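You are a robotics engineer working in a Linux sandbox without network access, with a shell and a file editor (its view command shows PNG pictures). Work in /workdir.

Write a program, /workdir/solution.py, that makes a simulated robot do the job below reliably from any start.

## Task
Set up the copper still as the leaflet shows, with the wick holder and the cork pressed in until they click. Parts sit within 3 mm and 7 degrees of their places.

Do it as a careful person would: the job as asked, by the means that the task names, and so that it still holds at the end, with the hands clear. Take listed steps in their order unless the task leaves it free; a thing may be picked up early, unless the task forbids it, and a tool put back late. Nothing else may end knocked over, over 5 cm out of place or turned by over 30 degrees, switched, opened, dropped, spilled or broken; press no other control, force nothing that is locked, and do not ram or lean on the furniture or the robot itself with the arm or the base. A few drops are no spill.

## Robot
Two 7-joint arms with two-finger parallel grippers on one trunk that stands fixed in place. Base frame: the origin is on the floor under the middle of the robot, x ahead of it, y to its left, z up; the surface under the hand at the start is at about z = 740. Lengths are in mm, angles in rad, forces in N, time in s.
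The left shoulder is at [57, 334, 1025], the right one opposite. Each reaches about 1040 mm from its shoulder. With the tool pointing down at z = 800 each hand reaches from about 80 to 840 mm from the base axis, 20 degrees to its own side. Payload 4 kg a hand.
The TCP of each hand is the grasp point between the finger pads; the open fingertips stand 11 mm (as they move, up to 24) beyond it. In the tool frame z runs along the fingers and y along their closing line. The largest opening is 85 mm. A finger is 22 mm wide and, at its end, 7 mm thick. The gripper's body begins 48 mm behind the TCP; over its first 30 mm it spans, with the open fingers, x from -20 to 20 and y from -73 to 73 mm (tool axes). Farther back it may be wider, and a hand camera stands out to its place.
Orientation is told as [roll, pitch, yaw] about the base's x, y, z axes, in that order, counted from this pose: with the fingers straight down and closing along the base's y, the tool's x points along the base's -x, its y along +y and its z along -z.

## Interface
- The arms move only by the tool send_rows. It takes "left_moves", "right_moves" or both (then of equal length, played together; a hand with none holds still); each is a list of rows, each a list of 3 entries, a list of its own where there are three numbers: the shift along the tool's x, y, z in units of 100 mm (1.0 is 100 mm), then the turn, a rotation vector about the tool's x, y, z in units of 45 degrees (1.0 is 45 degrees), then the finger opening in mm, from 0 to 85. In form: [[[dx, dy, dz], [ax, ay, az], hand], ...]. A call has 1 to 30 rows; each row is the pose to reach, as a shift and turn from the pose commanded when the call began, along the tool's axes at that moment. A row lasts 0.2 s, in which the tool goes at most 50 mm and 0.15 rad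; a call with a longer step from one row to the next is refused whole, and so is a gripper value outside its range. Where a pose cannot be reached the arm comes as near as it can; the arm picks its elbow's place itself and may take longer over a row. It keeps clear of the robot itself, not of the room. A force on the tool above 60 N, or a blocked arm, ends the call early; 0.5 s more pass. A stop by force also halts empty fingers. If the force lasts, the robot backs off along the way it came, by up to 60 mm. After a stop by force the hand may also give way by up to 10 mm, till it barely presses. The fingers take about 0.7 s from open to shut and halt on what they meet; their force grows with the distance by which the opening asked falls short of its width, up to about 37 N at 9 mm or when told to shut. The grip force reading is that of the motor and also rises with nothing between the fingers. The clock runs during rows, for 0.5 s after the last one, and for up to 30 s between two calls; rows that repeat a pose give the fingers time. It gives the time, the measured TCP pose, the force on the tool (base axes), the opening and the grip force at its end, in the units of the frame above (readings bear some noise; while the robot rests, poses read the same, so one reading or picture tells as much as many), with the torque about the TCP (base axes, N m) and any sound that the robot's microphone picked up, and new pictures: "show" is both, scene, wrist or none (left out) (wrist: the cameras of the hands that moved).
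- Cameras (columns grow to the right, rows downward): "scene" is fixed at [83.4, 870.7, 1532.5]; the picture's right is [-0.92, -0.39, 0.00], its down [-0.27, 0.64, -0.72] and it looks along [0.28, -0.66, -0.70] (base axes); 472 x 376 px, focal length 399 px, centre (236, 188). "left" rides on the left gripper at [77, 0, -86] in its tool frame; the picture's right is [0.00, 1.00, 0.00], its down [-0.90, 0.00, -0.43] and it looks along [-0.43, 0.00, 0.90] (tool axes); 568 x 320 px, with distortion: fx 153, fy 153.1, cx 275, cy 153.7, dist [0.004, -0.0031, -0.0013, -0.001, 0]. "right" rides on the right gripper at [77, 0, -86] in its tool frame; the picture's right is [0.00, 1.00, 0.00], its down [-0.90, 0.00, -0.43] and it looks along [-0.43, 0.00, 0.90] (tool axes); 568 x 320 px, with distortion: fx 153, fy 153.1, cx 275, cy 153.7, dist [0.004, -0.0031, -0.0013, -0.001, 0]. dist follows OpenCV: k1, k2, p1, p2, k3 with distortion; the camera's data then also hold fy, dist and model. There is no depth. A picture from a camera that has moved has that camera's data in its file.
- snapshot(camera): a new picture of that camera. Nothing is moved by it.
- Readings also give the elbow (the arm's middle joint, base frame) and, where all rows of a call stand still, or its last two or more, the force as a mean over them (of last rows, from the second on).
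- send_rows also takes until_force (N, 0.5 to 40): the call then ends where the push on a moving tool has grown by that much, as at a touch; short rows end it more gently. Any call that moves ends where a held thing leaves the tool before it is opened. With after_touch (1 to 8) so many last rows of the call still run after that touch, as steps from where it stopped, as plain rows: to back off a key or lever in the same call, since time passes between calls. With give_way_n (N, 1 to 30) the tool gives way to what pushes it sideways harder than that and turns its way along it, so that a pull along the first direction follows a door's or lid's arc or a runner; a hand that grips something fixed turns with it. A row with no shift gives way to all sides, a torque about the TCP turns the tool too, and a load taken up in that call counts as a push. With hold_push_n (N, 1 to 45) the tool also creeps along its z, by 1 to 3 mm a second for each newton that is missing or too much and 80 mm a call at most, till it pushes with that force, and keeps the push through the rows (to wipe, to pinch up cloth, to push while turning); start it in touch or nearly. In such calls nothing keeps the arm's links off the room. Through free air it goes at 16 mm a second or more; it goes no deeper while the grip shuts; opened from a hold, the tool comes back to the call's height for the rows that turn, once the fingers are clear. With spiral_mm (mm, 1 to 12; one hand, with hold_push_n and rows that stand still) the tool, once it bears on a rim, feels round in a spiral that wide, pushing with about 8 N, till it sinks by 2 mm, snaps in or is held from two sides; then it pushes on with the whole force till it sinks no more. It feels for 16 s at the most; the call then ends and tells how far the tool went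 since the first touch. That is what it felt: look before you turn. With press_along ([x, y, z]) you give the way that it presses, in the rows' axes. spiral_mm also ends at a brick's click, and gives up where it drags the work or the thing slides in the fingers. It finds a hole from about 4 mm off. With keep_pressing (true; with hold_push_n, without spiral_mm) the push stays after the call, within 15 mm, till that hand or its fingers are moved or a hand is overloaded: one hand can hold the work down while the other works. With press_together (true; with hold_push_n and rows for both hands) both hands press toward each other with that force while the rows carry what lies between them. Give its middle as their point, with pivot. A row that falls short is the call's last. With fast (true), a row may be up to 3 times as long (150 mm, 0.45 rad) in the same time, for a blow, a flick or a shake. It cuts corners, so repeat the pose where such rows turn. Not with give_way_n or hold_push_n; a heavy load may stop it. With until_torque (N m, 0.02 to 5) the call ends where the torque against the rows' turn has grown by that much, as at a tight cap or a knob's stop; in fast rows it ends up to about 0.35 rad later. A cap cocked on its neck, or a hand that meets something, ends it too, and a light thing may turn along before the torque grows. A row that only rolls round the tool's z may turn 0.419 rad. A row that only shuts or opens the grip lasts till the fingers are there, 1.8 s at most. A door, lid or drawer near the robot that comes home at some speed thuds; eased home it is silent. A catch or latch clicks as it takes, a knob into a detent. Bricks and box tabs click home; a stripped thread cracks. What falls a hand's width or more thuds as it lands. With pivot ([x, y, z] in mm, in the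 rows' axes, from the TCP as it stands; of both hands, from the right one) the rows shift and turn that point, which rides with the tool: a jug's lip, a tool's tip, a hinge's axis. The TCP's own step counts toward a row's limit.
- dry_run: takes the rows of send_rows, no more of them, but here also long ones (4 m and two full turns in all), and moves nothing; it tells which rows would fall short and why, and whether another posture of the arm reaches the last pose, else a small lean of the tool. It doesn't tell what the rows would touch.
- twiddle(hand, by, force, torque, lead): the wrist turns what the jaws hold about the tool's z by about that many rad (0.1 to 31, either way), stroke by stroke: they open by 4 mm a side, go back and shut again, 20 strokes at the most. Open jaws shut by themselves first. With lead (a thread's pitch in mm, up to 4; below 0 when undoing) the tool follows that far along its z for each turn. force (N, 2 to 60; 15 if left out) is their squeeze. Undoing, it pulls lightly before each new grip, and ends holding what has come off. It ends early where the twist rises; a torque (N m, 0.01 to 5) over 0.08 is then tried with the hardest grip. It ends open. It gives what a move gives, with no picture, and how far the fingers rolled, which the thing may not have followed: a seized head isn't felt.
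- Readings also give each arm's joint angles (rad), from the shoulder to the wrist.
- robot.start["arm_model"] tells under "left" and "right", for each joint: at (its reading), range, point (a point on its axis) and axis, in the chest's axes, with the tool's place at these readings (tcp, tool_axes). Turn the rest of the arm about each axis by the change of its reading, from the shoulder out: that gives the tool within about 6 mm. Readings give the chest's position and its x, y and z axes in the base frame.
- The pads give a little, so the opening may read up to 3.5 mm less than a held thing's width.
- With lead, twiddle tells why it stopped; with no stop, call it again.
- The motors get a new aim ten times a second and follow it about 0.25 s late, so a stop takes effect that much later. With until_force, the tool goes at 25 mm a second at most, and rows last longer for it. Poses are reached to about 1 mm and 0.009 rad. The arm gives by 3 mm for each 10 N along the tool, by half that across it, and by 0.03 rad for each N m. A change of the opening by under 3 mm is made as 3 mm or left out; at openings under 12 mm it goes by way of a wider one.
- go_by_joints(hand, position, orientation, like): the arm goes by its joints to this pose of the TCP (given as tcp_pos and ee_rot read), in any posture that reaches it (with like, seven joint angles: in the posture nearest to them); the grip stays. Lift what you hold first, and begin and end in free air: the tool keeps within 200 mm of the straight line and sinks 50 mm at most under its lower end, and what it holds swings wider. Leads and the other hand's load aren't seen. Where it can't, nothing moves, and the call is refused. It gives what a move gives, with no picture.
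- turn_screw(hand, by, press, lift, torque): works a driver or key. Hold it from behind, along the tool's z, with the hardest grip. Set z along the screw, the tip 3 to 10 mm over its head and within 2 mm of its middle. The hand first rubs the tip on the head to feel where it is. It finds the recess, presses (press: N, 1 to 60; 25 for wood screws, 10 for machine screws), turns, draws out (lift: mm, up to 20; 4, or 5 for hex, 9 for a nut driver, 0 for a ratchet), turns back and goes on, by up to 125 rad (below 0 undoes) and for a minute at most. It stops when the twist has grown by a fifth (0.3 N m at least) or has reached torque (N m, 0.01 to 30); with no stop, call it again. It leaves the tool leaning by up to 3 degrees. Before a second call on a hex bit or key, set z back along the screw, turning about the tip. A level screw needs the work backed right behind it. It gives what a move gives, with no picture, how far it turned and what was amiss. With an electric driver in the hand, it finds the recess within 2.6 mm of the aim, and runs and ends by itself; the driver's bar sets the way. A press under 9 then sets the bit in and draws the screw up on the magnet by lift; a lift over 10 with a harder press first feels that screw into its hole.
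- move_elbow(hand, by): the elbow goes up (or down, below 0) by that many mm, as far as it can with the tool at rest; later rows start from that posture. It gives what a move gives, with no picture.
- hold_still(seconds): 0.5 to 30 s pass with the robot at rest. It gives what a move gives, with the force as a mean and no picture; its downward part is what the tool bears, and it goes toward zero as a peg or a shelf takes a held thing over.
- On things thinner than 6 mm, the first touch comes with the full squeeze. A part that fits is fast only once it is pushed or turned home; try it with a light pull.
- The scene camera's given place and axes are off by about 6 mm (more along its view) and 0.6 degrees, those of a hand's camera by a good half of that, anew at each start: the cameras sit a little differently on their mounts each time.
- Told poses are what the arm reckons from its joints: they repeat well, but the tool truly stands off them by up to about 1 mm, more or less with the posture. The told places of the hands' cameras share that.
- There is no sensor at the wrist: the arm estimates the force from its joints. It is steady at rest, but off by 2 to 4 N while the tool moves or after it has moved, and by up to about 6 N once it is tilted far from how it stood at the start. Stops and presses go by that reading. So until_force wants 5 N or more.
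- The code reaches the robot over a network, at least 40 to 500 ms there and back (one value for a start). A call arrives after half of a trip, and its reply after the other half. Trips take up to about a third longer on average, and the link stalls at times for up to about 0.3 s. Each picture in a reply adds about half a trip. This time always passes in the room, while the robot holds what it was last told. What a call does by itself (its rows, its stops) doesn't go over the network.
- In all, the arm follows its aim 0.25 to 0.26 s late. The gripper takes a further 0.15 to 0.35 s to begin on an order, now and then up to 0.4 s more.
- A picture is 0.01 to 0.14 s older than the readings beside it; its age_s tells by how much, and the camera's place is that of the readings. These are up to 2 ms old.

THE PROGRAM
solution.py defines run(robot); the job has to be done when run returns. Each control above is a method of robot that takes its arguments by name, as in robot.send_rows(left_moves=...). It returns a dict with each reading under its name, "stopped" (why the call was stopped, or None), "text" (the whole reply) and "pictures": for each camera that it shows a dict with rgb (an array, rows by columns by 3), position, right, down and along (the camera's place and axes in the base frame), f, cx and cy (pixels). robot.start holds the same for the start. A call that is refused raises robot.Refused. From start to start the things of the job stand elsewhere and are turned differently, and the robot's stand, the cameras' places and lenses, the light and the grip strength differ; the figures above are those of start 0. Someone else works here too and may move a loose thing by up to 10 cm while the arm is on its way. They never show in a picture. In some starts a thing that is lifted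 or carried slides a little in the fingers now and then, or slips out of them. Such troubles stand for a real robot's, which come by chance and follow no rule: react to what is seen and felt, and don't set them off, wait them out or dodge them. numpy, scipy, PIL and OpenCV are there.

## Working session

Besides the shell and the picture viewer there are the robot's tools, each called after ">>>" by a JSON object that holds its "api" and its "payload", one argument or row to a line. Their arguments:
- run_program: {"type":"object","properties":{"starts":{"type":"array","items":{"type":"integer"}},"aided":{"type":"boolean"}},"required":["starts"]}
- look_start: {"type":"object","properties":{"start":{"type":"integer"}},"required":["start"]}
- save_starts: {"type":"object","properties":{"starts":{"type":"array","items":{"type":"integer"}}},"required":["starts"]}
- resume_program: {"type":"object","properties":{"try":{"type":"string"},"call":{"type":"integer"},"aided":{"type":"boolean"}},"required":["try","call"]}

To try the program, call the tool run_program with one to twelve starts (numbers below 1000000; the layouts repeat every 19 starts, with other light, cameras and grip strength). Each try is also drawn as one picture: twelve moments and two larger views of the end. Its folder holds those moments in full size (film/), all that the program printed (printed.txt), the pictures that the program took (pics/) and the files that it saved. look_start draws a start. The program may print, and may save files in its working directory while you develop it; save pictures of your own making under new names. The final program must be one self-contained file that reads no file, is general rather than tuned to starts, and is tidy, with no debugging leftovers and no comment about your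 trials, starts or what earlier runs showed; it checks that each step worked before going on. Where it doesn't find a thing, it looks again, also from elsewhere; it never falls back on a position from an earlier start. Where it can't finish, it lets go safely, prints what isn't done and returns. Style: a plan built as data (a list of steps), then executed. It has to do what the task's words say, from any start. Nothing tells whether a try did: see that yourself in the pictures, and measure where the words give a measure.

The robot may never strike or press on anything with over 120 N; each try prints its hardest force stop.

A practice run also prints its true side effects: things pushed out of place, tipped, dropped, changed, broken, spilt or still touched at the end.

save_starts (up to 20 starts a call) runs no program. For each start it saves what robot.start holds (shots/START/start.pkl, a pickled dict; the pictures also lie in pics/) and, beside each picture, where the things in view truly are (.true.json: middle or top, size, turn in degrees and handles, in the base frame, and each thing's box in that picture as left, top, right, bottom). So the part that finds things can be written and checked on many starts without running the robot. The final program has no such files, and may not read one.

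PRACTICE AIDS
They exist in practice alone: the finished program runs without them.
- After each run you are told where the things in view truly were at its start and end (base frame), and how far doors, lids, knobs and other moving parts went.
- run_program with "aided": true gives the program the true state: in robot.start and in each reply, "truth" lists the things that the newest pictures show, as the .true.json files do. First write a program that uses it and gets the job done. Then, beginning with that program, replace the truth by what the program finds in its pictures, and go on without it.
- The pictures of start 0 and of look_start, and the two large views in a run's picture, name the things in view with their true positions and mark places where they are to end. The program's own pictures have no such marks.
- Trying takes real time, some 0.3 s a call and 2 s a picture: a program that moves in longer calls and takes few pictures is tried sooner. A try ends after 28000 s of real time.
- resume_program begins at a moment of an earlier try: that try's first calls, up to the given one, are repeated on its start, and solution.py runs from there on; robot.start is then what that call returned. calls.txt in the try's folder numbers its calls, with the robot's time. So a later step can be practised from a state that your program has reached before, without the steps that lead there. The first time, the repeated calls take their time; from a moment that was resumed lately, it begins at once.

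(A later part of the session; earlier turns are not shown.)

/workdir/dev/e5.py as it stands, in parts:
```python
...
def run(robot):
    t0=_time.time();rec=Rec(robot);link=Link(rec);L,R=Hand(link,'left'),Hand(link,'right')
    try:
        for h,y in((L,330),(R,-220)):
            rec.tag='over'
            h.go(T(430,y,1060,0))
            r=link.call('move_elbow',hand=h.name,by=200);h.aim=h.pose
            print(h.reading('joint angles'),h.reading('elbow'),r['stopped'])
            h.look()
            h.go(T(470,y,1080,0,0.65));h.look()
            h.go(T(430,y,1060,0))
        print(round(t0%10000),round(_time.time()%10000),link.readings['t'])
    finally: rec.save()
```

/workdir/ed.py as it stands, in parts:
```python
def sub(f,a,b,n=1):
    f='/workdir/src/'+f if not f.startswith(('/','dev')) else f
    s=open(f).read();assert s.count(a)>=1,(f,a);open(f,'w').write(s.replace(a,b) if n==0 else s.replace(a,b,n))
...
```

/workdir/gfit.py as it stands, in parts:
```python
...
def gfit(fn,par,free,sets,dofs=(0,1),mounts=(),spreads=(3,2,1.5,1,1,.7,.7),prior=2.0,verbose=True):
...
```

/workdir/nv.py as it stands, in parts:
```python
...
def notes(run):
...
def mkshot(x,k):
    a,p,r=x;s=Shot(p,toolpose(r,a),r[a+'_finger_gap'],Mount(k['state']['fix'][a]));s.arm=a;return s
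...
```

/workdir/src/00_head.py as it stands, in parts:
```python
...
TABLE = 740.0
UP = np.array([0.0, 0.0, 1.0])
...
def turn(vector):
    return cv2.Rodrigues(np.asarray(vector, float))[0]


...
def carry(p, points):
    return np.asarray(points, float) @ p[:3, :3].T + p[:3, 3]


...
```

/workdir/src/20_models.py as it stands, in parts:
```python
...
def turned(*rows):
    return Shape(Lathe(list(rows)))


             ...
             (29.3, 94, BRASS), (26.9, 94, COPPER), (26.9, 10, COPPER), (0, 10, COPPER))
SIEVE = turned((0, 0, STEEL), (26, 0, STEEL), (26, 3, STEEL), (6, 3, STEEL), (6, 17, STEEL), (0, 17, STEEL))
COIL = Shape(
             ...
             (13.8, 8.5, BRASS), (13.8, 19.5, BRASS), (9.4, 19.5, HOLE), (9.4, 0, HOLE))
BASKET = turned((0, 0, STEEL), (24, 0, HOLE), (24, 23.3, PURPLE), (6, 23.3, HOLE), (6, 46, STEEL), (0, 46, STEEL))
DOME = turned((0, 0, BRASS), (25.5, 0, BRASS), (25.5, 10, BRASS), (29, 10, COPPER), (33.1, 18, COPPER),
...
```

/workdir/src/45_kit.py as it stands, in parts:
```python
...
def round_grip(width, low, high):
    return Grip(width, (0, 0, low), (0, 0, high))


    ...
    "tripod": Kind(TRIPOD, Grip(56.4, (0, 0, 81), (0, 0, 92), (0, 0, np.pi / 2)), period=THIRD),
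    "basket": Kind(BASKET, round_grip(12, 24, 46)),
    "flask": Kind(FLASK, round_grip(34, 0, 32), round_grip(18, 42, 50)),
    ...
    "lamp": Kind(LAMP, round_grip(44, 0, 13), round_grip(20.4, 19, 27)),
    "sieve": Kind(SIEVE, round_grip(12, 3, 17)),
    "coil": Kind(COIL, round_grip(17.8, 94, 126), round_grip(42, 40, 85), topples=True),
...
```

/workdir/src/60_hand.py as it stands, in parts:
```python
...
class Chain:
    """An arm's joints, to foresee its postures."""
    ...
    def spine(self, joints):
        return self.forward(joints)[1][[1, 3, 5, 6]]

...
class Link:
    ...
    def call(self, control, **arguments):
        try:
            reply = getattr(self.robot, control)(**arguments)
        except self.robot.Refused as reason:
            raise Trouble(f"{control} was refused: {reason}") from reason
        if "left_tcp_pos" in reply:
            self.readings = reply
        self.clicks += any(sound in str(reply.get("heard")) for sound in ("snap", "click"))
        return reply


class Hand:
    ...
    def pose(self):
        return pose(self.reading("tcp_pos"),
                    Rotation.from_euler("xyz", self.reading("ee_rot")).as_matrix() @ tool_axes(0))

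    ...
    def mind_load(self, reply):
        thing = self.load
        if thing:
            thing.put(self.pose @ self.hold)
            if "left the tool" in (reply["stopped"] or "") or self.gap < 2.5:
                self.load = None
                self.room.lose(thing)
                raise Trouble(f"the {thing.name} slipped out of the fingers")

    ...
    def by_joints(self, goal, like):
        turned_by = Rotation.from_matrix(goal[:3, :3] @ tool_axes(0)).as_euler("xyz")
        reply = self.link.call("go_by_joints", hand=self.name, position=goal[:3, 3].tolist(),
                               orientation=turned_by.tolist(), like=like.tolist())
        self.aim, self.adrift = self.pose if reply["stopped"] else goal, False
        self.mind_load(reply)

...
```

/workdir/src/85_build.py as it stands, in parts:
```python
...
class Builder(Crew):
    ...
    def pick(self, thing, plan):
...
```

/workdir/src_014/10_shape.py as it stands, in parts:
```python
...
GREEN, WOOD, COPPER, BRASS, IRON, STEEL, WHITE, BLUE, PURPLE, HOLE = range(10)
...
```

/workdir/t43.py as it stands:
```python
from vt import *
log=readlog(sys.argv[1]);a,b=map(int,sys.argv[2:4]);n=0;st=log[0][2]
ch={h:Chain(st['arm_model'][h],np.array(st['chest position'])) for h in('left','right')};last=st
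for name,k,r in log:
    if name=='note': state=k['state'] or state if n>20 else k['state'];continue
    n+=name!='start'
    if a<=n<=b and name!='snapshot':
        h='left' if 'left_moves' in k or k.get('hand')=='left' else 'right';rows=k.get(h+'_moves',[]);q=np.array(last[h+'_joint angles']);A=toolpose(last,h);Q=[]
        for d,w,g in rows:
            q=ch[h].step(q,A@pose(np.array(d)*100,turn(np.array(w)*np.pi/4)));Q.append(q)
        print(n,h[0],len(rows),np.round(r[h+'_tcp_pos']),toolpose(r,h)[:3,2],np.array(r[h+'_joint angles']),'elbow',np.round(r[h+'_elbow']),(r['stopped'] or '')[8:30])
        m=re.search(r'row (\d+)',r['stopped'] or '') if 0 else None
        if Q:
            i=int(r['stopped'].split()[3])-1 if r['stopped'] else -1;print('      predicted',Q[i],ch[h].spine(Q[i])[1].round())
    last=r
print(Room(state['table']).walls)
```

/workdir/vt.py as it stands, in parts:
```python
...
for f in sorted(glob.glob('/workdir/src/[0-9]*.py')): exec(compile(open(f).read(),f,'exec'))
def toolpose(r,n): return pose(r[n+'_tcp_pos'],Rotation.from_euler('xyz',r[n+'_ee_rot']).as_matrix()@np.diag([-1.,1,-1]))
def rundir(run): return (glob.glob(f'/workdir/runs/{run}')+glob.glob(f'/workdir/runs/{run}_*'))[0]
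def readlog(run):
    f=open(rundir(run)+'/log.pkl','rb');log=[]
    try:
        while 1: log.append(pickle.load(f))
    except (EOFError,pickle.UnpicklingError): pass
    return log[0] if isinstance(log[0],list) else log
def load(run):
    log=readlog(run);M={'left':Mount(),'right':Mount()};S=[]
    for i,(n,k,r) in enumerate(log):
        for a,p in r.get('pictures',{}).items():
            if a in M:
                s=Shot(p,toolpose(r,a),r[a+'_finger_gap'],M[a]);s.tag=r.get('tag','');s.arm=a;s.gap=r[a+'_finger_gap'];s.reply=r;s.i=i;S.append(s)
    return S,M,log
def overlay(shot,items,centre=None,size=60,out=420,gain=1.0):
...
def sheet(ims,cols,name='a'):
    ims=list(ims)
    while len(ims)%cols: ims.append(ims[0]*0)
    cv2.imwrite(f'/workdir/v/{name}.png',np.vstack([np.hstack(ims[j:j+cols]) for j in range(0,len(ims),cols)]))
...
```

View /workdir/v/a.png

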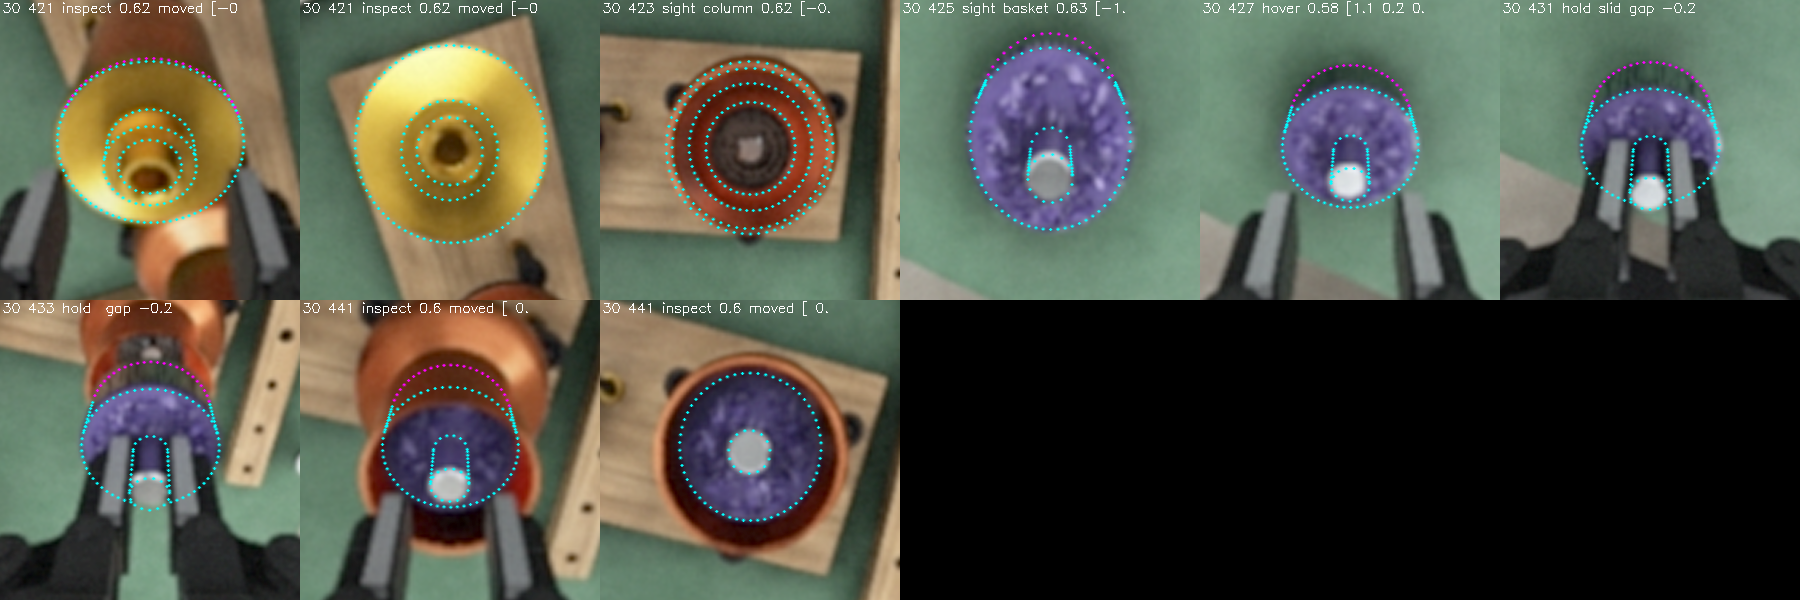

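```bash
cd /workdir; cat > t50.py <<'EOF'
from nv import *
ims=[]
for run,rx in(('014_start1016','side basket|own basket'),('014_start1054','side basket|own basket'),('015_start20','sight basket'),('015_start30','sight basket'),('014_start14','sight basket')):
    N,log=notes(run)
    for n,k,pics in N:
        if re.search(rx,k['line']):
            s=mkshot(pics[-1],k);m,p=k['show'][0] if 'show' in k else (None,None)
            if p is None: print(k.keys());continue
            sz=np.clip(2.6*BASKET.reach*153/np.linalg.norm(s.eye-carry(p,BASKET.middle)),30,330)
            ims.append(overlay(s,[],carry(p,BASKET.middle),sz,400));print(run,k['line'])
sheet(ims[:8],4)
EOF
python3 t50.py; ls t*.py | tr '\n' ' '; sed -n 1,60p gfit.py
```

```text
015_start20 481 sight basket 0.76 [ 0.9  1.1 -6.0] 0.0
015_start30 425 sight basket 0.63 [-1.6 -1.5 -5.2] 0.0
014_start14 442 sight basket 0.75 [ 0.9 -0.6 -4.7] 0.0
t1.py t10.py t11.py t12.py t13.py t14.py t15.py t16.py t2.py t20.py t21.py t22.py t23.py t24.py t25.py t26.py t27.py t28.py t3.py t30.py t31.py t32.py t33.py t34.py t35.py t36.py t37.py t38.py t39.py t4.py t40.py t41.py t42.py t43.py t5.py t50.py t6.py t7.py t8.py t9.py tr.py tri.py # dev tool: joint fit of shape parameters, pose and mounts
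from vt import *
import vt
def tagged(shape_fn,par,names,place,shot,P):
    # numeric sensitivity of outline to parameters: signed normal distance to the perturbed outline
    out=[];px=shot.project(P[0]);e=carry(inverse(place),shot.eye)
    from scipy.spatial import cKDTree
    res=[]
    for sh in [shape_fn]+names:
        Q,W=sh.outline(e,0.5);res.append((carry(place,Q),W@place[:3,:3].T))
    for Q,W in res:
        d,i=cKDTree(Q).query(P[0]);q=shot.project(Q[i]);n=unit(shot.project(Q[i]+0.1*W[i])-q)[:,::-1]*[1,-1]
        cs=(n*P[1]).sum(1);v=((q-px)*n).sum(1)*np.sign(cs);v[(d>0.6)|(abs(cs)<0.9)]=np.nan;out.append(v)
    return np.nan_to_num((np.array(out[1:])-out[0]).T/0.1) if names else np.zeros((len(px),0))
def gfit(fn,par,free,sets,dofs=(0,1),mounts=(),spreads=(3,2,1.5,1,1,.7,.7),prior=2.0,verbose=True):
    # sets: list of [place, shots, dofs?, hiders?]
    par=dict(par);p0=dict(par)
    for sp in spreads:
        sh=fn(**par);alts=[fn(**{**par,k:par[k]+0.1}) for k in free]
        N=len(free)+6*len(sets)+6*len(mounts);H=np.eye(N)*1e-3;g=np.zeros(N);rr=[]
        for k,n in enumerate(free): H[k,k]+=1/prior**2;g[k]+=(p0[n]-par[n])/prior**2
        for j,st in enumerate(sets):
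            o=len(free)+6*j
            for d in range(6):
                if d not in (st[2] if len(st)>2 else dofs): H[o+d,o+d]+=1e12
            for s in st[1]:
                P=edges_near(s,sh,st[0],sp,st[3] if len(st)>3 else ())
                if not len(P[0]): continue
                J=np.zeros((len(P[0]),N));J[:,:len(free)]=np.clip(tagged(sh,par,alts,st[0],s,P),-4,4) if free else 0
                J[:,o:o+6]=pixel_rates(s,P[0],P[1],st[0][:3,3])
                for m,M in enumerate(mounts):
                    if M is s.mount:
                        r=pixel_rates(s,P[0],P[1],s.eye);C=s.camera[:3,:3];a=len(free)+6*len(sets)+6*m
                        J[:,a:a+6]=-np.hstack([r[:,:3]@C,r[:,3:]@C])
                w=P[3]**2/(1+(P[2]/(0.6*sp))**2);H+=J.T@(J*w[:,None]);g+=J.T@(w*P[2]);rr.append(np.sqrt((w*P[2]**2).sum()/w.sum()))
        x=np.linalg.solve(H,g)
        for k,n in enumerate(free): par[n]+=x[k]
        for j,st in enumerate(sets): st[0]=moved(st[0],x[len(free)+6*j:][:6],st[0][:3,3])
        for m,M in enumerate(mounts):
            y=x[len(free)+6*len(sets)+6*m:][:6];M.fix=M.fix@pose(y[:3],turn(y[3:]))
    if verbose:
        sd=np.sqrt(np.diag(np.linalg.inv(H)))
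        print(' '.join(f'{n}={par[n]:.2f}({sd[k]:.1f})' for k,n in enumerate(free)),'rms',np.mean(rr).round(2))
        for st in sets: print('  ',st[0][:3,3],np.degrees([yaw_of(st[0]),tilt_of(st[0])]))
        for M in mounts: print('   mount',M.fix[:3,3],np.degrees(turn_vector(M.fix[:3,:3])))
    return par
```

View /workdir/v/a.png

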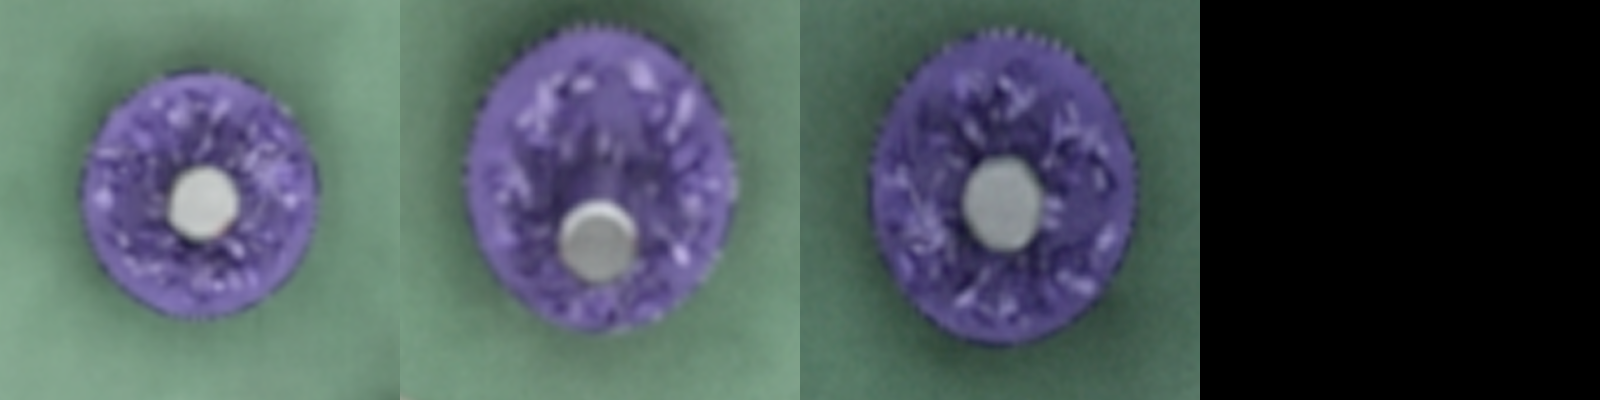

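```bash
cd /workdir; cat > t51.py <<'EOF'
import re,glob,sys,numpy as np,collections
np.set_printoptions(precision=1,suppress=True,linewidth=200)
D=collections.defaultdict(lambda:collections.defaultdict(list))
for run in sys.argv[1:]:
  for d in sorted(glob.glob(f'runs/{run}_*')):
    step=None;prev=None
    for l in open(d+'/notes.txt'):
        w=l.split();v=[np.array(x.split(),float) for x in re.findall(r'\[([-\d. ]+)\]',l)]
        if len(w)<2: continue
        if w[1]=='STEP': step=w[2] if w[2] not in('first','second','third') else 'leg'
        if w[1]=='sight' and w[2]!='board':
            n=w[2] if w[2] not in('first','second','third') else 'leg'
            D[n]['sz' if n==step else 'pz'].append(v[0][2]);D[n]['sq'if n==step else 'pq'].append(float(re.search(r' (0\.\d+) ',l)[1]))
        if w[1]=='hover': D[step]['hx'].append(v[0][0]);D[step]['hq'].append(float(w[2]))
        if w[1]=='inspect' and len(v[0])==3: D[step]['iz'].append(v[0][2]);D[step]['iq'].append(float(w[2]));D[step]['ixy'].append(np.hypot(*v[0][:2]))
for n,d in D.items():
    print(f'{n:8.8}',' '.join(f"{k}={np.median(x):.{1+('q' in k)}f}[{min(x):.{1+('q' in k)}f},{max(x):.{1+('q' in k)}f}]" for k,x in d.items()))
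EOF
python3 t51.py 015
```

```text
lamp     sz=-1.1[-2.2,0.9] sq=0.70[0.62,0.76] hx=0.2[-0.5,0.6] hq=0.73[0.66,0.80] iz=-0.8[-2.0,-0.0] iq=0.68[0.61,0.76] ixy=0.5[0.1,1.6] pz=-1.4[-2.2,3.1] pq=0.72[0.38,0.75]
flask    sz=-0.3[-1.0,0.9] sq=0.67[0.61,0.73] hx=-0.1[-0.5,0.2] hq=0.68[0.01,0.74] iz=0.1[-0.5,0.9] iq=0.69[0.63,0.72] ixy=0.7[0.2,1.5] pz=-0.8[-1.0,-0.2] pq=0.73[0.65,0.75]
wick     sz=-1.2[-2.0,-0.2] sq=0.61[0.32,0.73] hx=0.4[-1.2,1.8] hq=0.63[0.52,0.75] iz=0.1[-0.5,1.1] iq=0.57[0.47,0.66] ixy=0.4[0.2,0.4]
funnel   sz=-0.2[-0.4,-0.1] sq=0.72[0.60,0.87] hx=0.1[-1.1,0.3] hq=0.81[0.63,0.86] iz=0.2[-0.1,0.7] iq=0.70[0.67,0.83] ixy=0.5[0.4,0.7]
leg      sz=0.3[-0.1,0.8] sq=0.55[0.40,0.71] hx=0.2[-1.4,1.0] hq=0.72[0.58,0.80] iz=-0.4[-1.5,0.4] iq=0.68[0.57,0.73] ixy=0.5[0.1,3.4]
trivet   sz=1.0[0.9,1.2] sq=0.52[0.44,0.57] hx=0.1[-0.5,0.7] hq=0.52[0.43,0.58] iz=-0.3[-1.5,0.3] iq=0.46[0.32,0.72] ixy=0.5[0.3,1.2] pz=0.1[0.0,0.2] pq=0.70[0.64,0.72]
tripod   sz=-0.7[-1.0,-0.3] sq=0.54[0.42,0.57] hx=0.4[-0.6,0.8] hq=0.57[0.42,0.69] iz=-0.3[-0.3,-0.2] iq=0.64[0.62,0.73] ixy=1.0[0.4,1.1] pz=-0.7[-1.3,-0.5] pq=0.69[0.67,0.73]
boiler   sz=1.1[0.5,1.4] sq=0.76[0.71,0.77] hx=-0.1[-0.4,0.1] hq=0.75[0.71,0.80] iz=0.2[0.2,0.3] iq=0.73[0.64,0.76] ixy=0.7[0.2,0.7] pz=1.4[1.2,2.2] pq=0.71[0.61,0.75]
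can      sz=-0.2[-0.8,0.4] sq=0.66[0.49,0.71] hx=-0.1[-0.2,1.0] hq=0.75[0.74,0.75] iz=-0.2[-0.6,0.4] iq=0.62[0.60,0.64] ixy=1.4[0.1,1.8] pz=-0.8[-2.2,0.6] pq=0.51[0.50,0.57]
sieve    sz=-2.2[-2.7,-1.0] sq=0.65[0.56,0.71] hx=-1.1[-1.4,-0.9] hq=0.69[0.68,0.70] iz=-2.7[-4.4,-0.4] iq=0.63[0.60,0.66] ixy=0.8[0.4,1.2]
coil     sz=-1.8[-6.5,-0.2] sq=0.64[0.46,0.71] hx=-0.2[-1.6,1.3] hq=0.59[0.52,0.68] iz=-0.4[-2.9,-0.2] iq=0.68[0.68,0.79] ixy=1.1[0.4,1.3] pz=0.0[-2.2,0.2] pq=0.65[0.52,0.68]
column   sz=1.1[0.6,1.4] sq=0.71[0.62,0.72] hx=0.0[-0.1,0.1] hq=0.79[0.78,0.79] iz=0.2[0.2,0.2] iq=0.68[0.68,0.68] ixy=0.5[0.4,0.6] pz=0.9[0.7,1.3] pq=0.67[0.62,0.76]
lid      sz=-1.1[-1.2,-0.9] sq=0.80[0.79,0.80] hx=0.6[0.3,0.8] hq=0.76[0.73,0.78] iz=-0.2[-0.4,0.0] iq=0.65[0.62,0.67] ixy=0.5[0.4,0.5]
basket   sz=-5.6[-6.0,-5.2] sq=0.70[0.63,0.76] hx=0.1[-1.0,1.1] hq=0.59[0.58,0.60] iz=-1.5[-1.6,-1.4] iq=0.63[0.60,0.66] ixy=2.0[0.4,3.6]
dome     sz=0.9[0.8,0.9] sq=0.57[0.57,0.58] hx=-0.2[-0.2,-0.1] hq=0.79[0.77,0.80] iz=-0.2[-0.2,-0.2] iq=0.71[0.71,0.71] ixy=0.8[0.8,0.8] pz=-0.2[-0.2,-0.2] pq=0.69[0.69,0.69]
pipe     sz=-0.3[-0.3,-0.3] sq=0.68[0.68,0.68] hx=-0.4[-0.4,-0.4] hq=0.61[0.61,0.61] iz=-0.2[-0.2,-0.2] iq=0.56[0.56,0.56] ixy=0.7[0.7,0.7] pz=0.4[0.4,0.4] pq=0.67[0.67,0.67]
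cork     sz=-0.4[-0.4,-0.4] sq=0.84[0.84,0.84] hx=0.4[0.4,0.4] hq=0.85[0.85,0.85] iz=-0.3[-0.3,-0.3] iq=0.67[0.67,0.67] ixy=1.7[1.7,1.7] pz=0.0[0.0,0.0] pq=0.64[0.64,0.64]
thermome sz=1.1[1.1,1.1] sq=0.92[0.92,0.92] hx=-0.5[-0.5,-0.5] hq=0.72[0.72,0.72] iz=0.1[0.1,0.1] iq=0.75[0.75,0.75] ixy=0.5[0.5,0.5]
```

```bash
cd /workdir; cat > t52.py <<'EOF'
from nv import *
from gfit import gfit
def sets_for(part,runs):
    S=[]
    for run in runs:
        N,log=notes(run);cur=None
        for n,k,pics in N:
            if k['what']=='sight' and k['show'][0][0]==part:
                p=k['show'][0][1].copy();p[2,3]=TABLE
                if abs(k['show'][0][1][2,3]-TABLE)<9: cur=[p,[mkshot(pics[-1],k)]]
            if k['what']=='hover' and k['show'][0][0]==part and cur: cur[1].append(mkshot(pics[-1],k));S.append(cur);cur=None
    return S
if __name__=='__main__':
  runs=['015_start20','015_start30','014_start5','014_start14','014_start18','014_start1016','014_start1054']
  fb=lambda r,h,H,s,rb:turned((0,0,STEEL),(rb,0,HOLE),(r,h,PURPLE),(s,h,HOLE),(s,H,STEEL),(0,H,STEEL))
  S=sets_for('basket',runs);print(len(S));gfit(fb,dict(r=23.5,h=23.3,H=46,s=6,rb=24),['r','h','H','s','rb'],S)
  fs=lambda r,h,H,s:turned((0,0,STEEL),(r,0,STEEL),(r,h,STEEL),(s,h,STEEL),(s,H,STEEL),(0,H,STEEL))
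  S=sets_for('sieve',runs);print(len(S));gfit(fs,dict(r=26,h=3,H=17,s=6),['r','h','H','s'],S)
EOF
sed -i 's/sh.outline(e,0.5)/sh.outline(e,place[2,:3],0.5)[:2]/' gfit.py; python3 t52.py
```

```text
5
r=22.79(0.1) h=25.11(0.3) H=45.87(0.3) s=5.55(0.1) rb=21.20(0.3) rms 0.33
   [319.61 339.07 740.  ] [0. 0.]
   [320.55 498.46 740.  ] [-0.  0.]
   [537.56 198.13 740.  ] [0. 0.]
   [482.87 494.07 740.  ] [-0.  0.]
   [361.99 463.6  740.  ] [0. 0.]
5
r=25.20(0.1) h=4.53(0.3) H=18.50(0.5) s=5.88(0.1) rms 0.42
   [481.68 536.03 740.  ] [-0.  0.]
   [544.58 387.99 740.  ] [-0.  0.]
   [362.16 409.69 740.  ] [0. 0.]
   [339.05 321.51 740.  ] [0. 0.]
   [316.96 368.05 740.  ] [0. 0.]
```

```bash
cd /workdir; python3 - <<'EOF'
import json,glob
seen={}
for f in sorted(glob.glob('shots/*/pics/*.true.json')):
    j=json.load(open(f));j=j if isinstance(j,list) else j.get('things',j)
    for t in j:
        n=t.get('name')
        if n not in seen: seen[n]=t
for n,t in seen.items(): print(n,{k:v for k,v in t.items() if k not in('name','box')})
EOF
```

```text
still board {'centre': [531.0, 116.0, 756.0], 'size': [270.0, 140.0, 32.0], 'yaw': 97.0, 'tilt': 0, 'foot_top_z': [740.0, 772.0]}
spirit lamp {'centre': [465.0, 602.0, 753.0], 'size': [44.0, 44.0, 27.0], 'yaw': 108.0, 'tilt': 0, 'foot_top_z': [740.0, 767.0]}
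iron leg {'centre': [274.0, 250.0, 786.0], 'size': [15.0, 15.0, 64.0], 'yaw': -90.0, 'tilt': 0, 'foot_top_z': [754.0, 818.0]}
trivet ring {'centre': [605.0, 539.0, 746.0], 'size': [109.0, 106.0, 12.0], 'yaw': -30.0, 'tilt': 0, 'foot_top_z': [740.0, 752.0], 'handles': [[627.0, 577.0, 746.0]]}
copper boiler {'centre': [491.0, 336.0, 774.0], 'size': [98.0, 98.0, 69.0], 'yaw': 95.0, 'tilt': 0, 'foot_top_z': [740.0, 809.0], 'handles': [[491.0, 336.0, 801.0]]}
sieve plate {'centre': [300.0, 328.0, 748.0], 'size': [52.0, 52.0, 17.0], 'yaw': 86.0, 'tilt': 0, 'foot_top_z': [740.0, 757.0]}
copper column {'centre': [383.0, 351.0, 768.0], 'size': [58.0, 58.0, 56.0], 'yaw': 27.0, 'tilt': 0, 'foot_top_z': [740.0, 796.0]}
lavender basket {'centre': [434.0, 524.0, 763.0], 'size': [48.0, 48.0, 46.0], 'yaw': 78.0, 'tilt': 0, 'foot_top_z': [740.0, 786.0]}
onion dome {'centre': [296.0, 514.0, 770.0], 'size': [70.0, 70.0, 60.0], 'yaw': -18.0, 'tilt': 0, 'foot_top_z': [740.0, 800.0], 'handles': [[296.0, 514.0, 793.0]]}
blue flask {'centre': [217.0, 224.0, 765.0], 'size': [34.0, 34.0, 50.0], 'yaw': -180.0, 'tilt': 0, 'foot_top_z': [740.0, 790.0]}
small funnel {'centre': [389.0, -20.0, 756.0], 'size': [34.0, 34.0, 33.0], 'yaw': 124.0, 'tilt': 0, 'foot_top_z': [740.0, 773.0]}
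cooler tripod {'centre': [440.0, -145.0, 786.0], 'size': [75.0, 70.0, 92.0], 'yaw': -7.0, 'tilt': 0, 'foot_top_z': [740.0, 832.0], 'handles': [[439.0, -152.0, 826.0]]}
cooler can {'centre': [479.0, -247.0, 787.0], 'size': [59.0, 59.0, 94.0], 'yaw': -6.0, 'tilt': 0, 'foot_top_z': [740.0, 834.0]}
cooling coil {'centre': [262.0, -265.0, 761.0], 'size': [46.0, 46.0, 126.0], 'yaw': 99.0, 'tilt': 90, 'foot_top_z': [738.0, 784.0]}
```

```bash
cd /workdir; cat > t53.py <<'EOF'
from t52 import *
runs=['015_start20','015_start30','014_start5','014_start14','014_start18']
fb=lambda r,h,H,s,rb:turned((0,0,STEEL),(rb,0,HOLE),(r,h,PURPLE),(s,h,HOLE),(s,H,STEEL),(0,H,STEEL))
S=sets_for('basket',runs);gfit(fb,dict(r=22.8,h=25,H=46,s=5.7,rb=23),['r','h'],S)
fs=lambda r,h,H,s:turned((0,0,STEEL),(r,0,STEEL),(r,h,STEEL),(s,h,STEEL),(s,H,STEEL),(0,H,STEEL))
S=sets_for('sieve',runs);gfit(fs,dict(r=25.5,h=3,H=17,s=6),['r','h'],S)
ims=[]
sh=fs(25.4,3.6,17,6)
for p,shots in S[:3]:
    for s in shots:
        sz=2.6*26*153/np.linalg.norm(s.eye-p[:3,3]);ims+=[overlay(s,[],p[:3,3]+UP*5,sz,300),overlay(s,[(sh,p)],p[:3,3]+UP*5,sz,300)]
sheet(ims,4)
EOF
python3 t53.py
```

```text
r=22.79(0.1) h=25.20(0.3) rms 0.34
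   [319.61 339.   740.  ] [0. 0.]
   [320.63 498.42 740.  ] [-0.  0.]
   [537.54 198.1  740.  ] [0. 0.]
   [482.89 494.05 740.  ] [-0.  0.]
   [361.95 463.59 740.  ] [-0.  0.]
r=25.18(0.1) h=4.39(0.3) rms 0.42
   [481.63 535.9  740.  ] [-0.  0.]
   [544.57 387.99 740.  ] [-0.  0.]
   [362.07 409.68 740.  ] [-0.  0.]
   [339.16 321.36 740.  ] [0. 0.]
   [317.   368.29 740.  ] [0. 0.]
```

View /workdir/v/a.png

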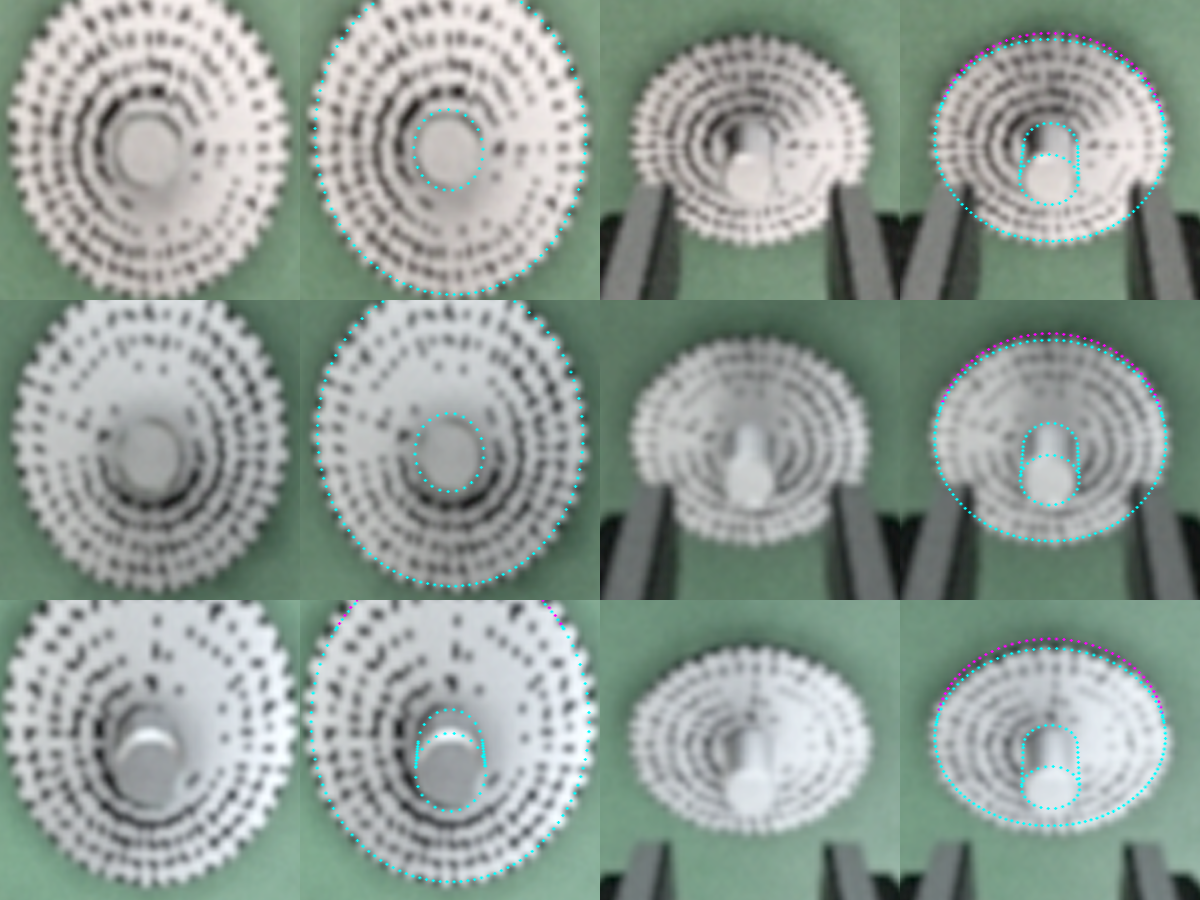

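```bash
cd /workdir; cat ed.py; python3 - <<'EOF'
from ed import *
sub('src/20_models.py','(26, 0, STEEL), (26, 3, STEEL), (6, 3, STEEL), (6, 17, STEEL)','(25.3, 0, STEEL), (25.3, 4, STEEL), (6, 4, STEEL), (6, 17, STEEL)')
sub('src/20_models.py','(24, 0, HOLE), (24, 23.3, PURPLE), (6, 23.3, HOLE), (6, 46, STEEL)','(23.5, 0, HOLE), (22.8, 25, PURPLE), (5.8, 25, HOLE), (5.8, 46, STEEL)')
sub('src/45_kit.py','round_grip(12, 24, 46)','round_grip(12, 25, 46)')
sub('src/45_kit.py','round_grip(12, 3, 17)','round_grip(12, 4, 17)')
EOF
cat > t54.py <<'EOF'
from vt import *
for run in sys.argv[1:]:
 for d in sorted(glob.glob(f'runs/{run}_*')):
  log=readlog(d[5:]);n=0;step='';last=None;pick=None
  for name,k,r in log:
    if name=='note':
        if k['what']=='STEP': step=k['line'].split(' ',2)[2]
        if k['what']=='gripped' or k['line'].split()[1:3]==['hold','gripped']: pick=last
        continue
    n+=name!='start'
    if 'left the tool' in (r.get('stopped') or '') or 'thud' in str(r.get('heard')):
        h='left' if 'left_moves' in k or k.get('hand')=='left' else 'right'
        print(d[5:],n,step,name,(r['stopped'] or '')[8:70],r.get('heard'),'from pick',np.round(np.subtract(r[h+'_tcp_pos'],pick[h+'_tcp_pos'])) if pick else '','z',round(r[h+'_tcp_pos'][2]),'dt',round(r['t']-pick['t'],1) if pick else '')
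    if name!='snapshot': last=r
EOF
python3 t54.py 013 014 015
```

```text
def sub(f,a,b,n=1):
    f='/workdir/src/'+f if not f.startswith(('/','dev')) else f
    s=open(f).read();assert s.count(a)>=1,(f,a);open(f,'w').write(s.replace(a,b) if n==0 else s.replace(a,b,n))
def cut(f,a,b,new):
    f='/workdir/src/'+f
    s=open(f).read();i=s.index(a);j=s.index(b,i+1) if b else len(s);open(f,'w').write(s[:i]+new+s[j:])
013_start20 385 coil send_rows in row 9 (left hand): the held thing left the tool; the comman None from pick [-112. -375.  261.] z 1043 dt 13.1
013_start20 386 coil send_rows  thud from pick [-267.   62.  288.] z 1069 dt 16.2
015_start1035 333 boiler send_rows in row 6 (left hand): the held thing left the tool; the comman thud from pick [-11. -45. 108.] z 922 dt 3.5
015_start1035 520 column send_rows in row 4 (right hand): the held thing left the tool; the comma thud from pick [  0. -13. 117.] z 906 dt 3.5
015_start1035 521 column send_rows  thud from pick [  0. -14. 127.] z 916 dt 4.3
015_start19 156 wick holder send_rows in row 4 (right hand): the held thing left the tool; the comma None from pick [ 154. -145.   47.] z 817 dt 28.1Traceback (most recent call last):
  File "<stdin>", line 2, in <module>
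  File "/workdir/ed.py", line 3, in sub
    s=open(f).read();assert s.count(a)>=1,(f,a);open(f,'w').write(s.replace(a,b) if n==0 else s.replace(a,b,n))
      ~~~~^^^
FileNotFoundError: [Errno 2] No such file or directory: '/workdir/src/src/20_models.py'
```

```bash
cd /workdir; python3 - <<'EOF'
from ed import *
sub('20_models.py','(26, 0, STEEL), (26, 3, STEEL), (6, 3, STEEL), (6, 17, STEEL)','(25.3, 0, STEEL), (25.3, 4, STEEL), (6, 4, STEEL), (6, 17, STEEL)')
sub('20_models.py','(24, 0, HOLE), (24, 23.3, PURPLE), (6, 23.3, HOLE), (6, 46, STEEL)','(23.5, 0, HOLE), (22.8, 25, PURPLE), (5.8, 25, HOLE), (5.8, 46, STEEL)')
sub('45_kit.py','round_grip(12, 24, 46)','round_grip(12, 25, 46)')
sub('45_kit.py','round_grip(12, 3, 17)','round_grip(12, 4, 17)')
EOF
python3 t43.py 015_start19 146 162
cat > t55.py <<'EOF'
# prediction error of joint angles over all calls
from vt import *
E=[]
for run in sys.argv[1:]:
 for d in sorted(glob.glob(f'runs/{run}_*')):
  log=readlog(d[5:]);n=0;st=log[0][2];last=st
  ch={h:Chain(st['arm_model'][h],np.array(st['chest position'])) for h in('left','right')}
  for name,k,r in log:
    if name=='note': continue
    n+=name!='start'
    if name=='send_rows' and not r['stopped'] and not last['stopped']:
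        h='left' if 'left_moves' in k else 'right';rows=k[h+'_moves'];q0=q=np.array(last[h+'_joint angles']);A=toolpose(last,h);Q=[q]
        for dd,w,g in rows:
            q=ch[h].step(q,A@pose(np.array(dd)*100,turn(np.array(w)*np.pi/4)));Q.append(q)
            if q is None: break
        if q is not None and len(rows)>3:
            Q=np.array(Q);e=np.linalg.norm(ch[h].spine(q)[1]-ch[h].spine(np.array(r[h+'_joint angles']))[1])
            E.append((e,d[5:],n,h[0],Q[:,1].min(),np.abs(Q[:,2]).max(),Q[:,5].min(),q[2],r[h+'_joint angles'][2],len(rows)))
    if name!='snapshot': last=r
E.sort(reverse=True);print(len(E),np.percentile([e[0] for e in E],[50,90,99]))
for e in E[:14]: print('err %.0f %s %d %s j2min %.2f j3max %.2f j6min %.2f j3 pred %.2f real %.2f rows %d'%e)
print('j2min pct',np.percentile([e[4] for e in E],[0,1,5,10,25]))
EOF
python3 t55.py 014 015
```

```text
146 r 3 [367. 215. 806.] [ 0.14 -0.28 -0.95] [ 1.12  1.17 -0.18  0.71  0.4   1.5   0.76] elbow [ 233.   16. 1191.] 
      predicted [ 1.12  1.17 -0.18  0.71  0.4   1.5   0.76] [ 233.   16. 1191.]
148 r 23 [480. 110. 910.] [ 0.74  0.03 -0.67] [ 1.64  0.79  0.78  1.76  0.56  0.39 -1.58] elbow [  47.  -30. 1319.] 
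      predicted [ 1.72  0.85  0.95  1.76  0.16  0.35 -1.23] [  20.  -12. 1298.]
149 r 10 [521.  70. 840.] [ 0.73 -0.61 -0.32] [ 1.5   1.37  0.76  1.06  0.46  1.28 -2.06] elbow [  98.   81. 1105.] 
      predicted [ 1.54  1.42  0.92  1.05  0.3   1.25 -1.97] [  79.   87. 1083.]
151 r 6 [521.  70. 813.] [ 0.73 -0.61 -0.32] [ 1.49  1.42  0.75  1.03  0.44  1.27 -2.09] elbow [ 101.   84. 1086.] 
      predicted [ 1.49  1.41  0.75  1.04  0.44  1.27 -2.09] [ 101.   84. 1086.]
152 r 13 [521.  71. 810.] [ 0.73 -0.61 -0.31] [ 1.49  1.43  0.75  1.02  0.44  1.28 -2.09] elbow [ 101.   85. 1081.] in row 8 (right hand):
      predicted [ 1.49  1.43  0.75  1.02  0.44  1.27 -2.1 ] [ 102.   85. 1078.]
153 r 10 [521.  71. 810.] [ 0.73 -0.61 -0.31] [ 1.49  1.43  0.75  1.02  0.44  1.28 -2.09] elbow [ 103.   85. 1079.] 
      predicted [ 1.49  1.43  0.75  1.03  0.44  1.27 -2.09] [ 101.   85. 1081.]
154 r 24 [522.  72. 808.] [ 0.73 -0.61 -0.31] [ 1.48  1.44  0.75  1.01  0.44  1.29 -2.09] elbow [ 103.   85. 1076.] 
      predicted [ 1.49  1.43  0.75  1.02  0.44  1.28 -2.09] [ 103.   85. 1080.]
155 r 10 [516.  77. 794.] [ 0.73 -0.61 -0.3 ] [ 1.49  1.47  0.75  0.98  0.43  1.3  -2.11] elbow [ 101.   87. 1062.] 
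      predicted [ 1.48  1.44  0.75  1.01  0.44  1.29 -2.09] [ 103.   86. 1076.]
156 r 5 [522.  71. 817.] [ 0.73 -0.61 -0.32] [ 1.49  1.41  0.76  1.04  0.44  1.27 -2.08] elbow [ 101.   84. 1089.] in row 4 (right hand):
      predicted [ 1.51  1.38  0.77  1.03  0.46  1.31 -2.06] [  94.   83. 1102.]
157 r 4 [522.  71. 873.] [ 0.73 -0.61 -0.32] [ 1.5   1.31  0.78  1.08  0.47  1.29 -2.02] elbow [  95.   76. 1128.] 
      predicted [ 1.5   1.31  0.77  1.08  0.47  1.28 -2.02] [  95.   76. 1129.]
158 r 0 [522.  71. 872.] [ 0.73 -0.61 -0.32] [ 1.5   1.31  0.78  1.07  0.47  1.29 -2.02] elbow [  95.   77. 1128.] 
159 r 23 [ 440. -124.  997.] [ 0.51  0.25 -0.82] [-0.75  0.32 -1.53  2.19  1.03  0.52 -0.99] elbow [ 145. -426. 1426.] in row 16 (right hand)
      predicted [ 0.84 -0.02  0.53  2.15 -0.3   0.55  0.58] [  62. -337. 1445.]
160 r 1 [ 440. -124. 1007.] [ 0.51  0.25 -0.82] [-0.8   0.34 -1.59  2.17  0.99  0.56 -0.95] elbow [ 143. -433. 1424.] 
      predicted [-0.81  0.33 -1.6   2.17  0.99  0.56 -0.95] [ 142. -433. 1424.]
161 r 0 [ 440. -124. 1008.] [ 0.51  0.25 -0.82] [-0.81  0.34 -1.6   2.17  0.99  0.56 -0.95] elbow [ 143. -434. 1424.] 
162 r 10 [ 437. -126. 1011.] [ 0.52  0.24 -0.82] [-0.83  0.3  -1.61  2.16  0.94  0.57 -0.87] elbow [ 132. -426. 1428.] in row 2 (right hand):
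      predicted [-0.95  0.59 -1.84  2.08  0.87  0.86 -0.55] [ 183. -525. 1377.]
[(array([ 0., -1.]), np.float64(466.00006103515625)), (array([1., 0.]), np.float64(881.9998281473078))]
2341 [ 1.93  4.57 26.86]
err 118 015_start34 238 l j2min 0.58 j3max 1.51 j6min 0.24 j3 pred 1.43 real 0.94 rows 13
err 116 015_start34 209 l j2min 0.58 j3max 1.50 j6min 0.23 j3 pred 1.42 real 0.94 rows 13
err 103 015_start34 180 l j2min 0.66 j3max 1.49 j6min 0.25 j3 pred 1.40 real 0.97 rows 12
err 75 015_start27 148 l j2min 0.50 j3max 0.50 j6min 0.49 j3 pred 0.47 real 0.81 rows 20
err 66 015_start30 144 l j2min 0.40 j3max 0.44 j6min 0.74 j3 pred 0.21 real -0.19 rows 13
err 62 015_start30 152 l j2min 0.27 j3max 0.63 j6min 0.33 j3 pred 0.56 real 0.79 rows 20
err 58 015_start1035 171 l j2min 0.36 j3max 0.88 j6min 0.23 j3 pred 0.85 real 1.09 rows 20
err 48 014_start1054 111 l j2min -0.03 j3max 0.34 j6min 0.68 j3 pred -0.23 real 0.07 rows 9
err 39 014_start1054 124 r j2min 0.16 j3max 0.24 j6min 0.88 j3 pred -0.24 real -0.56 rows 4
err 39 015_start19 148 r j2min 0.56 j3max 0.95 j6min 0.28 j3 pred 0.95 real 0.78 rows 23
err 37 014_start1073 92 r j2min 0.16 j3max 0.19 j6min 0.87 j3 pred -0.19 real -0.51 rows 4
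err 36 015_start30 250 l j2min -0.03 j3max 0.49 j6min 0.75 j3 pred -0.31 real -0.09 rows 13
err 35 014_start18 267 l j2min -0.04 j3max 0.22 j6min 0.94 j3 pred -0.12 real 0.08 rows 10
err 35 015_start20 249 l j2min -0.04 j3max 0.13 j6min 0.83 j3 pred -0.02 real 0.20 rows 9
j2min pct [-0.17 -0.06 -0.05 -0.04  0.32]
```

```bash
cd /workdir; cat > t56.py <<'EOF'
from vt import *
for d in sorted(glob.glob('runs/00*')):
  try: log=readlog(d[5:])
  except Exception: continue
  last=None
  for name,k,r in log:
    if name=='move_elbow':
        h=k['hand'];print(d[5:],k,np.array(last[h+'_joint angles']),last[h+'_elbow'],'->',np.array(r[h+'_joint angles']),r[h+'_elbow'],np.subtract(r[h+'_tcp_pos'],last[h+'_tcp_pos']),[l for l in r['text'].split('\n') if not l.startswith(('left','right','chest','t:'))])
    if 'left_tcp_pos' in r: last=r
EOF
python3 t56.py | cut -c1-330 | head -12
cat > t57.py <<'EOF'
# go_by_joints calls: how big are the joint changes; j3 at start of travel calls
from vt import *
J=[];B=[]
for run in sys.argv[1:]:
 for d in sorted(glob.glob(f'runs/{run}_*')):
  log=readlog(d[5:]);last=log[0][2]
  for name,k,r in log:
    if name=='note' or name=='snapshot': continue
    if name=='send_rows':
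        h='left' if 'left_moves' in k else 'right'
        if len(k[h+'_moves'])>3: J.append(abs(last[h+'_joint angles'][2]))
    if name=='go_by_joints':
        h=k['hand']
        if np.linalg.norm(np.subtract(r[h+'_tcp_pos'],last[h+'_tcp_pos']))<5 and abs(last[h+'_joint angles'][2])>.3: B.append((last[h+'_joint angles'][2],r[h+'_joint angles'][2],r['t']-last['t']))
    last=r
print(np.percentile(J,[50,75,90,95,99,100]),len(J));print(np.array(B).T)
EOF
python3 t57.py 015
```

```text
008_start0 {'hand': 'left', 'by': 200} [-0.9   0.36 -1.24  1.63  0.35  1.4   2.77] [142.2, 448.9, 1420.1] -> [-0.67  0.24 -0.84  1.63  0.18  1.36  2.95] [129.2, 395.1, 1434.9] [0.4 0.2 0. ] []
008_start0 {'hand': 'right', 'by': 200} [-0.07  0.22 -0.45  1.59  0.1   1.35  2.76] [148.1, -342.1, 1436.0] -> [-0.07  0.22 -0.45  1.59  0.1   1.35  2.76] [148.1, -342.1, 1436.0] [0.  0.  0.1] []
008_start1 {'hand': 'left', 'by': 200} [-0.37  0.18 -0.45  1.63  0.08  1.35  3.06] [125.9, 362.0, 1439.0] -> [-0.37  0.18 -0.45  1.63  0.08  1.35  3.06] [125.9, 362.0, 1439.0] [ 0.  -0.4 -0.1] []
008_start1 {'hand': 'right', 'by': 200} [-0.34  0.28 -0.82  1.58  0.21  1.36  2.64] [160.9, -372.9, 1430.9] -> [-0.11  0.23 -0.49  1.59  0.11  1.36  2.74] [150.0, -346.0, 1435.9] [0.1 0.1 0.1] []
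008_start2 {'hand': 'left', 'by': 200} [-0.63  0.22 -0.77  1.63  0.15  1.35  2.98] [127.0, 388.1, 1435.9] -> [-0.62  0.23 -0.77  1.63  0.16  1.36  2.97] [129.1, 387.9, 1436.0] [ 0.4 -0.7 -0.2] []
008_start2 {'hand': 'right', 'by': 200} [-0.58  0.45 -1.29  1.58  0.43  1.44  2.4 ] [202.0, -434.0, 1407.1] -> [-0.33  0.27 -0.79  1.58  0.2   1.37  2.65] [160.0, -371.1, 1430.9] [ 0.2 -0.5 -0.2] []
008_start3 {'hand': 'left', 'by': 200} [-0.9   0.35 -1.22  1.63  0.34  1.39  2.78] [140.2, 445.1, 1422.1] -> [-0.61  0.22 -0.76  1.63  0.15  1.35  2.98] [128.0, 387.0, 1436.0] [ 0.6 -0.4 -0.5] []
008_start3 {'hand': 'right', 'by': 200} [-0.32  0.27 -0.78  1.58  0.19  1.37  2.66] [160.1, -370.1, 1432.1] -> [-0.05  0.21 -0.42  1.59  0.09  1.35  2.76] [147.1, -340.0, 1435.9] [0.3 0.1 0.1] []
[0.15 0.29 0.46 0.75 1.07 1.98] 1644
[[ 0.52  0.57 -0.64  0.91  0.9   0.56  0.78 -0.31 -0.43  0.91 -0.57  1.   -0.51 -0.59  0.79  0.71 -0.55  0.51  0.74 -0.54 -0.61  0.55 -0.63  0.52  0.54  0.6
  -0.52  0.78 -1.59 -1.67 -1.79 -1.88 -1.94 -1.99  0.55  0.6  -0.51 -0.48  0.64 -0.55  0.99 -0.74  0.87 -0.6  -0.74  0.52 -0.55 -0.52  0.52  0.62  0.67 -0.5
   0.85 -0.56 -0.56  0.6   0.7  -0.63  1.15  0.69 -0.54  0.69  0.52  0.74  0.32  0.57 -0.62  0.61  0.55  0.77  1.06  0.53 -0.56  0.53  0.67  0.58  0.39 -0.37
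   0.32  0.53  0.75  0.62 -0.33  0.59  0.7  -0.48 -0.59 -0.47 -0.57  0.93 -0.47 -0.58  0.51 -0.61  0.78  0.63 -0.5   0.67]
 [ 0.02  0.03 -0.03  0.89  0.02  0.02 -0.01 -0.3  -0.43 -0.01  0.02  0.04 -0.01 -0.04  0.02  0.01  0.    0.08  0.03  0.   -0.04 -0.   -0.02  0.01  0.03  0.05
  -0.49  0.78 -1.6  -1.67 -1.79 -1.88 -1.94 -1.98  0.02  0.03 -0.49 -0.48  0.02 -0.02 -0.02 -0.02  0.01 -0.6   0.    0.52 -0.55 -0.03  0.02  0.03  0.02 -0.04
   0.02 -0.03 -0.02 -0.01  0.05 -0.02  0.02  0.02 -0.05  0.01  0.    0.03  0.32  0.01 -0.01  0.02  0.02  0.02  0.03  0.01 -0.03  0.01  0.03  0.03  0.39 -0.37
   0.32  0.02  0.02  0.03 -0.33  0.03 -0.01 -0.48  0.01 -0.47  0.02  0.94 -0.47  0.01  0.01 -0.04  0.02  0.02 -0.03  0.02]
 [ 2.    2.1   3.3   0.8   3.    2.1   2.8   0.9   0.8   3.1   2.2   3.2   2.    2.1   2.8   2.6   2.1   2.8   3.4   2.1   2.2   2.1   2.4   2.2   2.2   2.3
   1.    0.9   0.9   1.    1.1   0.9   0.9   1.    2.2   2.3   0.9   0.9   2.4   2.3   3.5   2.7   3.1   0.9   2.9   0.9   0.9   2.2   2.2   2.5   2.7   2.4
   3.1   2.2   2.4   2.5   3.5   3.3   3.9   2.7   2.3   2.7   2.1   2.8   0.7   2.1   2.3   2.5   3.2   2.6   3.4   2.    2.2   2.2   2.3   2.3   0.8   0.8
   0.8   2.1   2.6   2.3   0.8   2.5   2.8   1.2   2.6   1.1   2.6   1.1   1.1   2.7   2.3   2.3   3.1   2.5   2.3   2.7 ]]
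```

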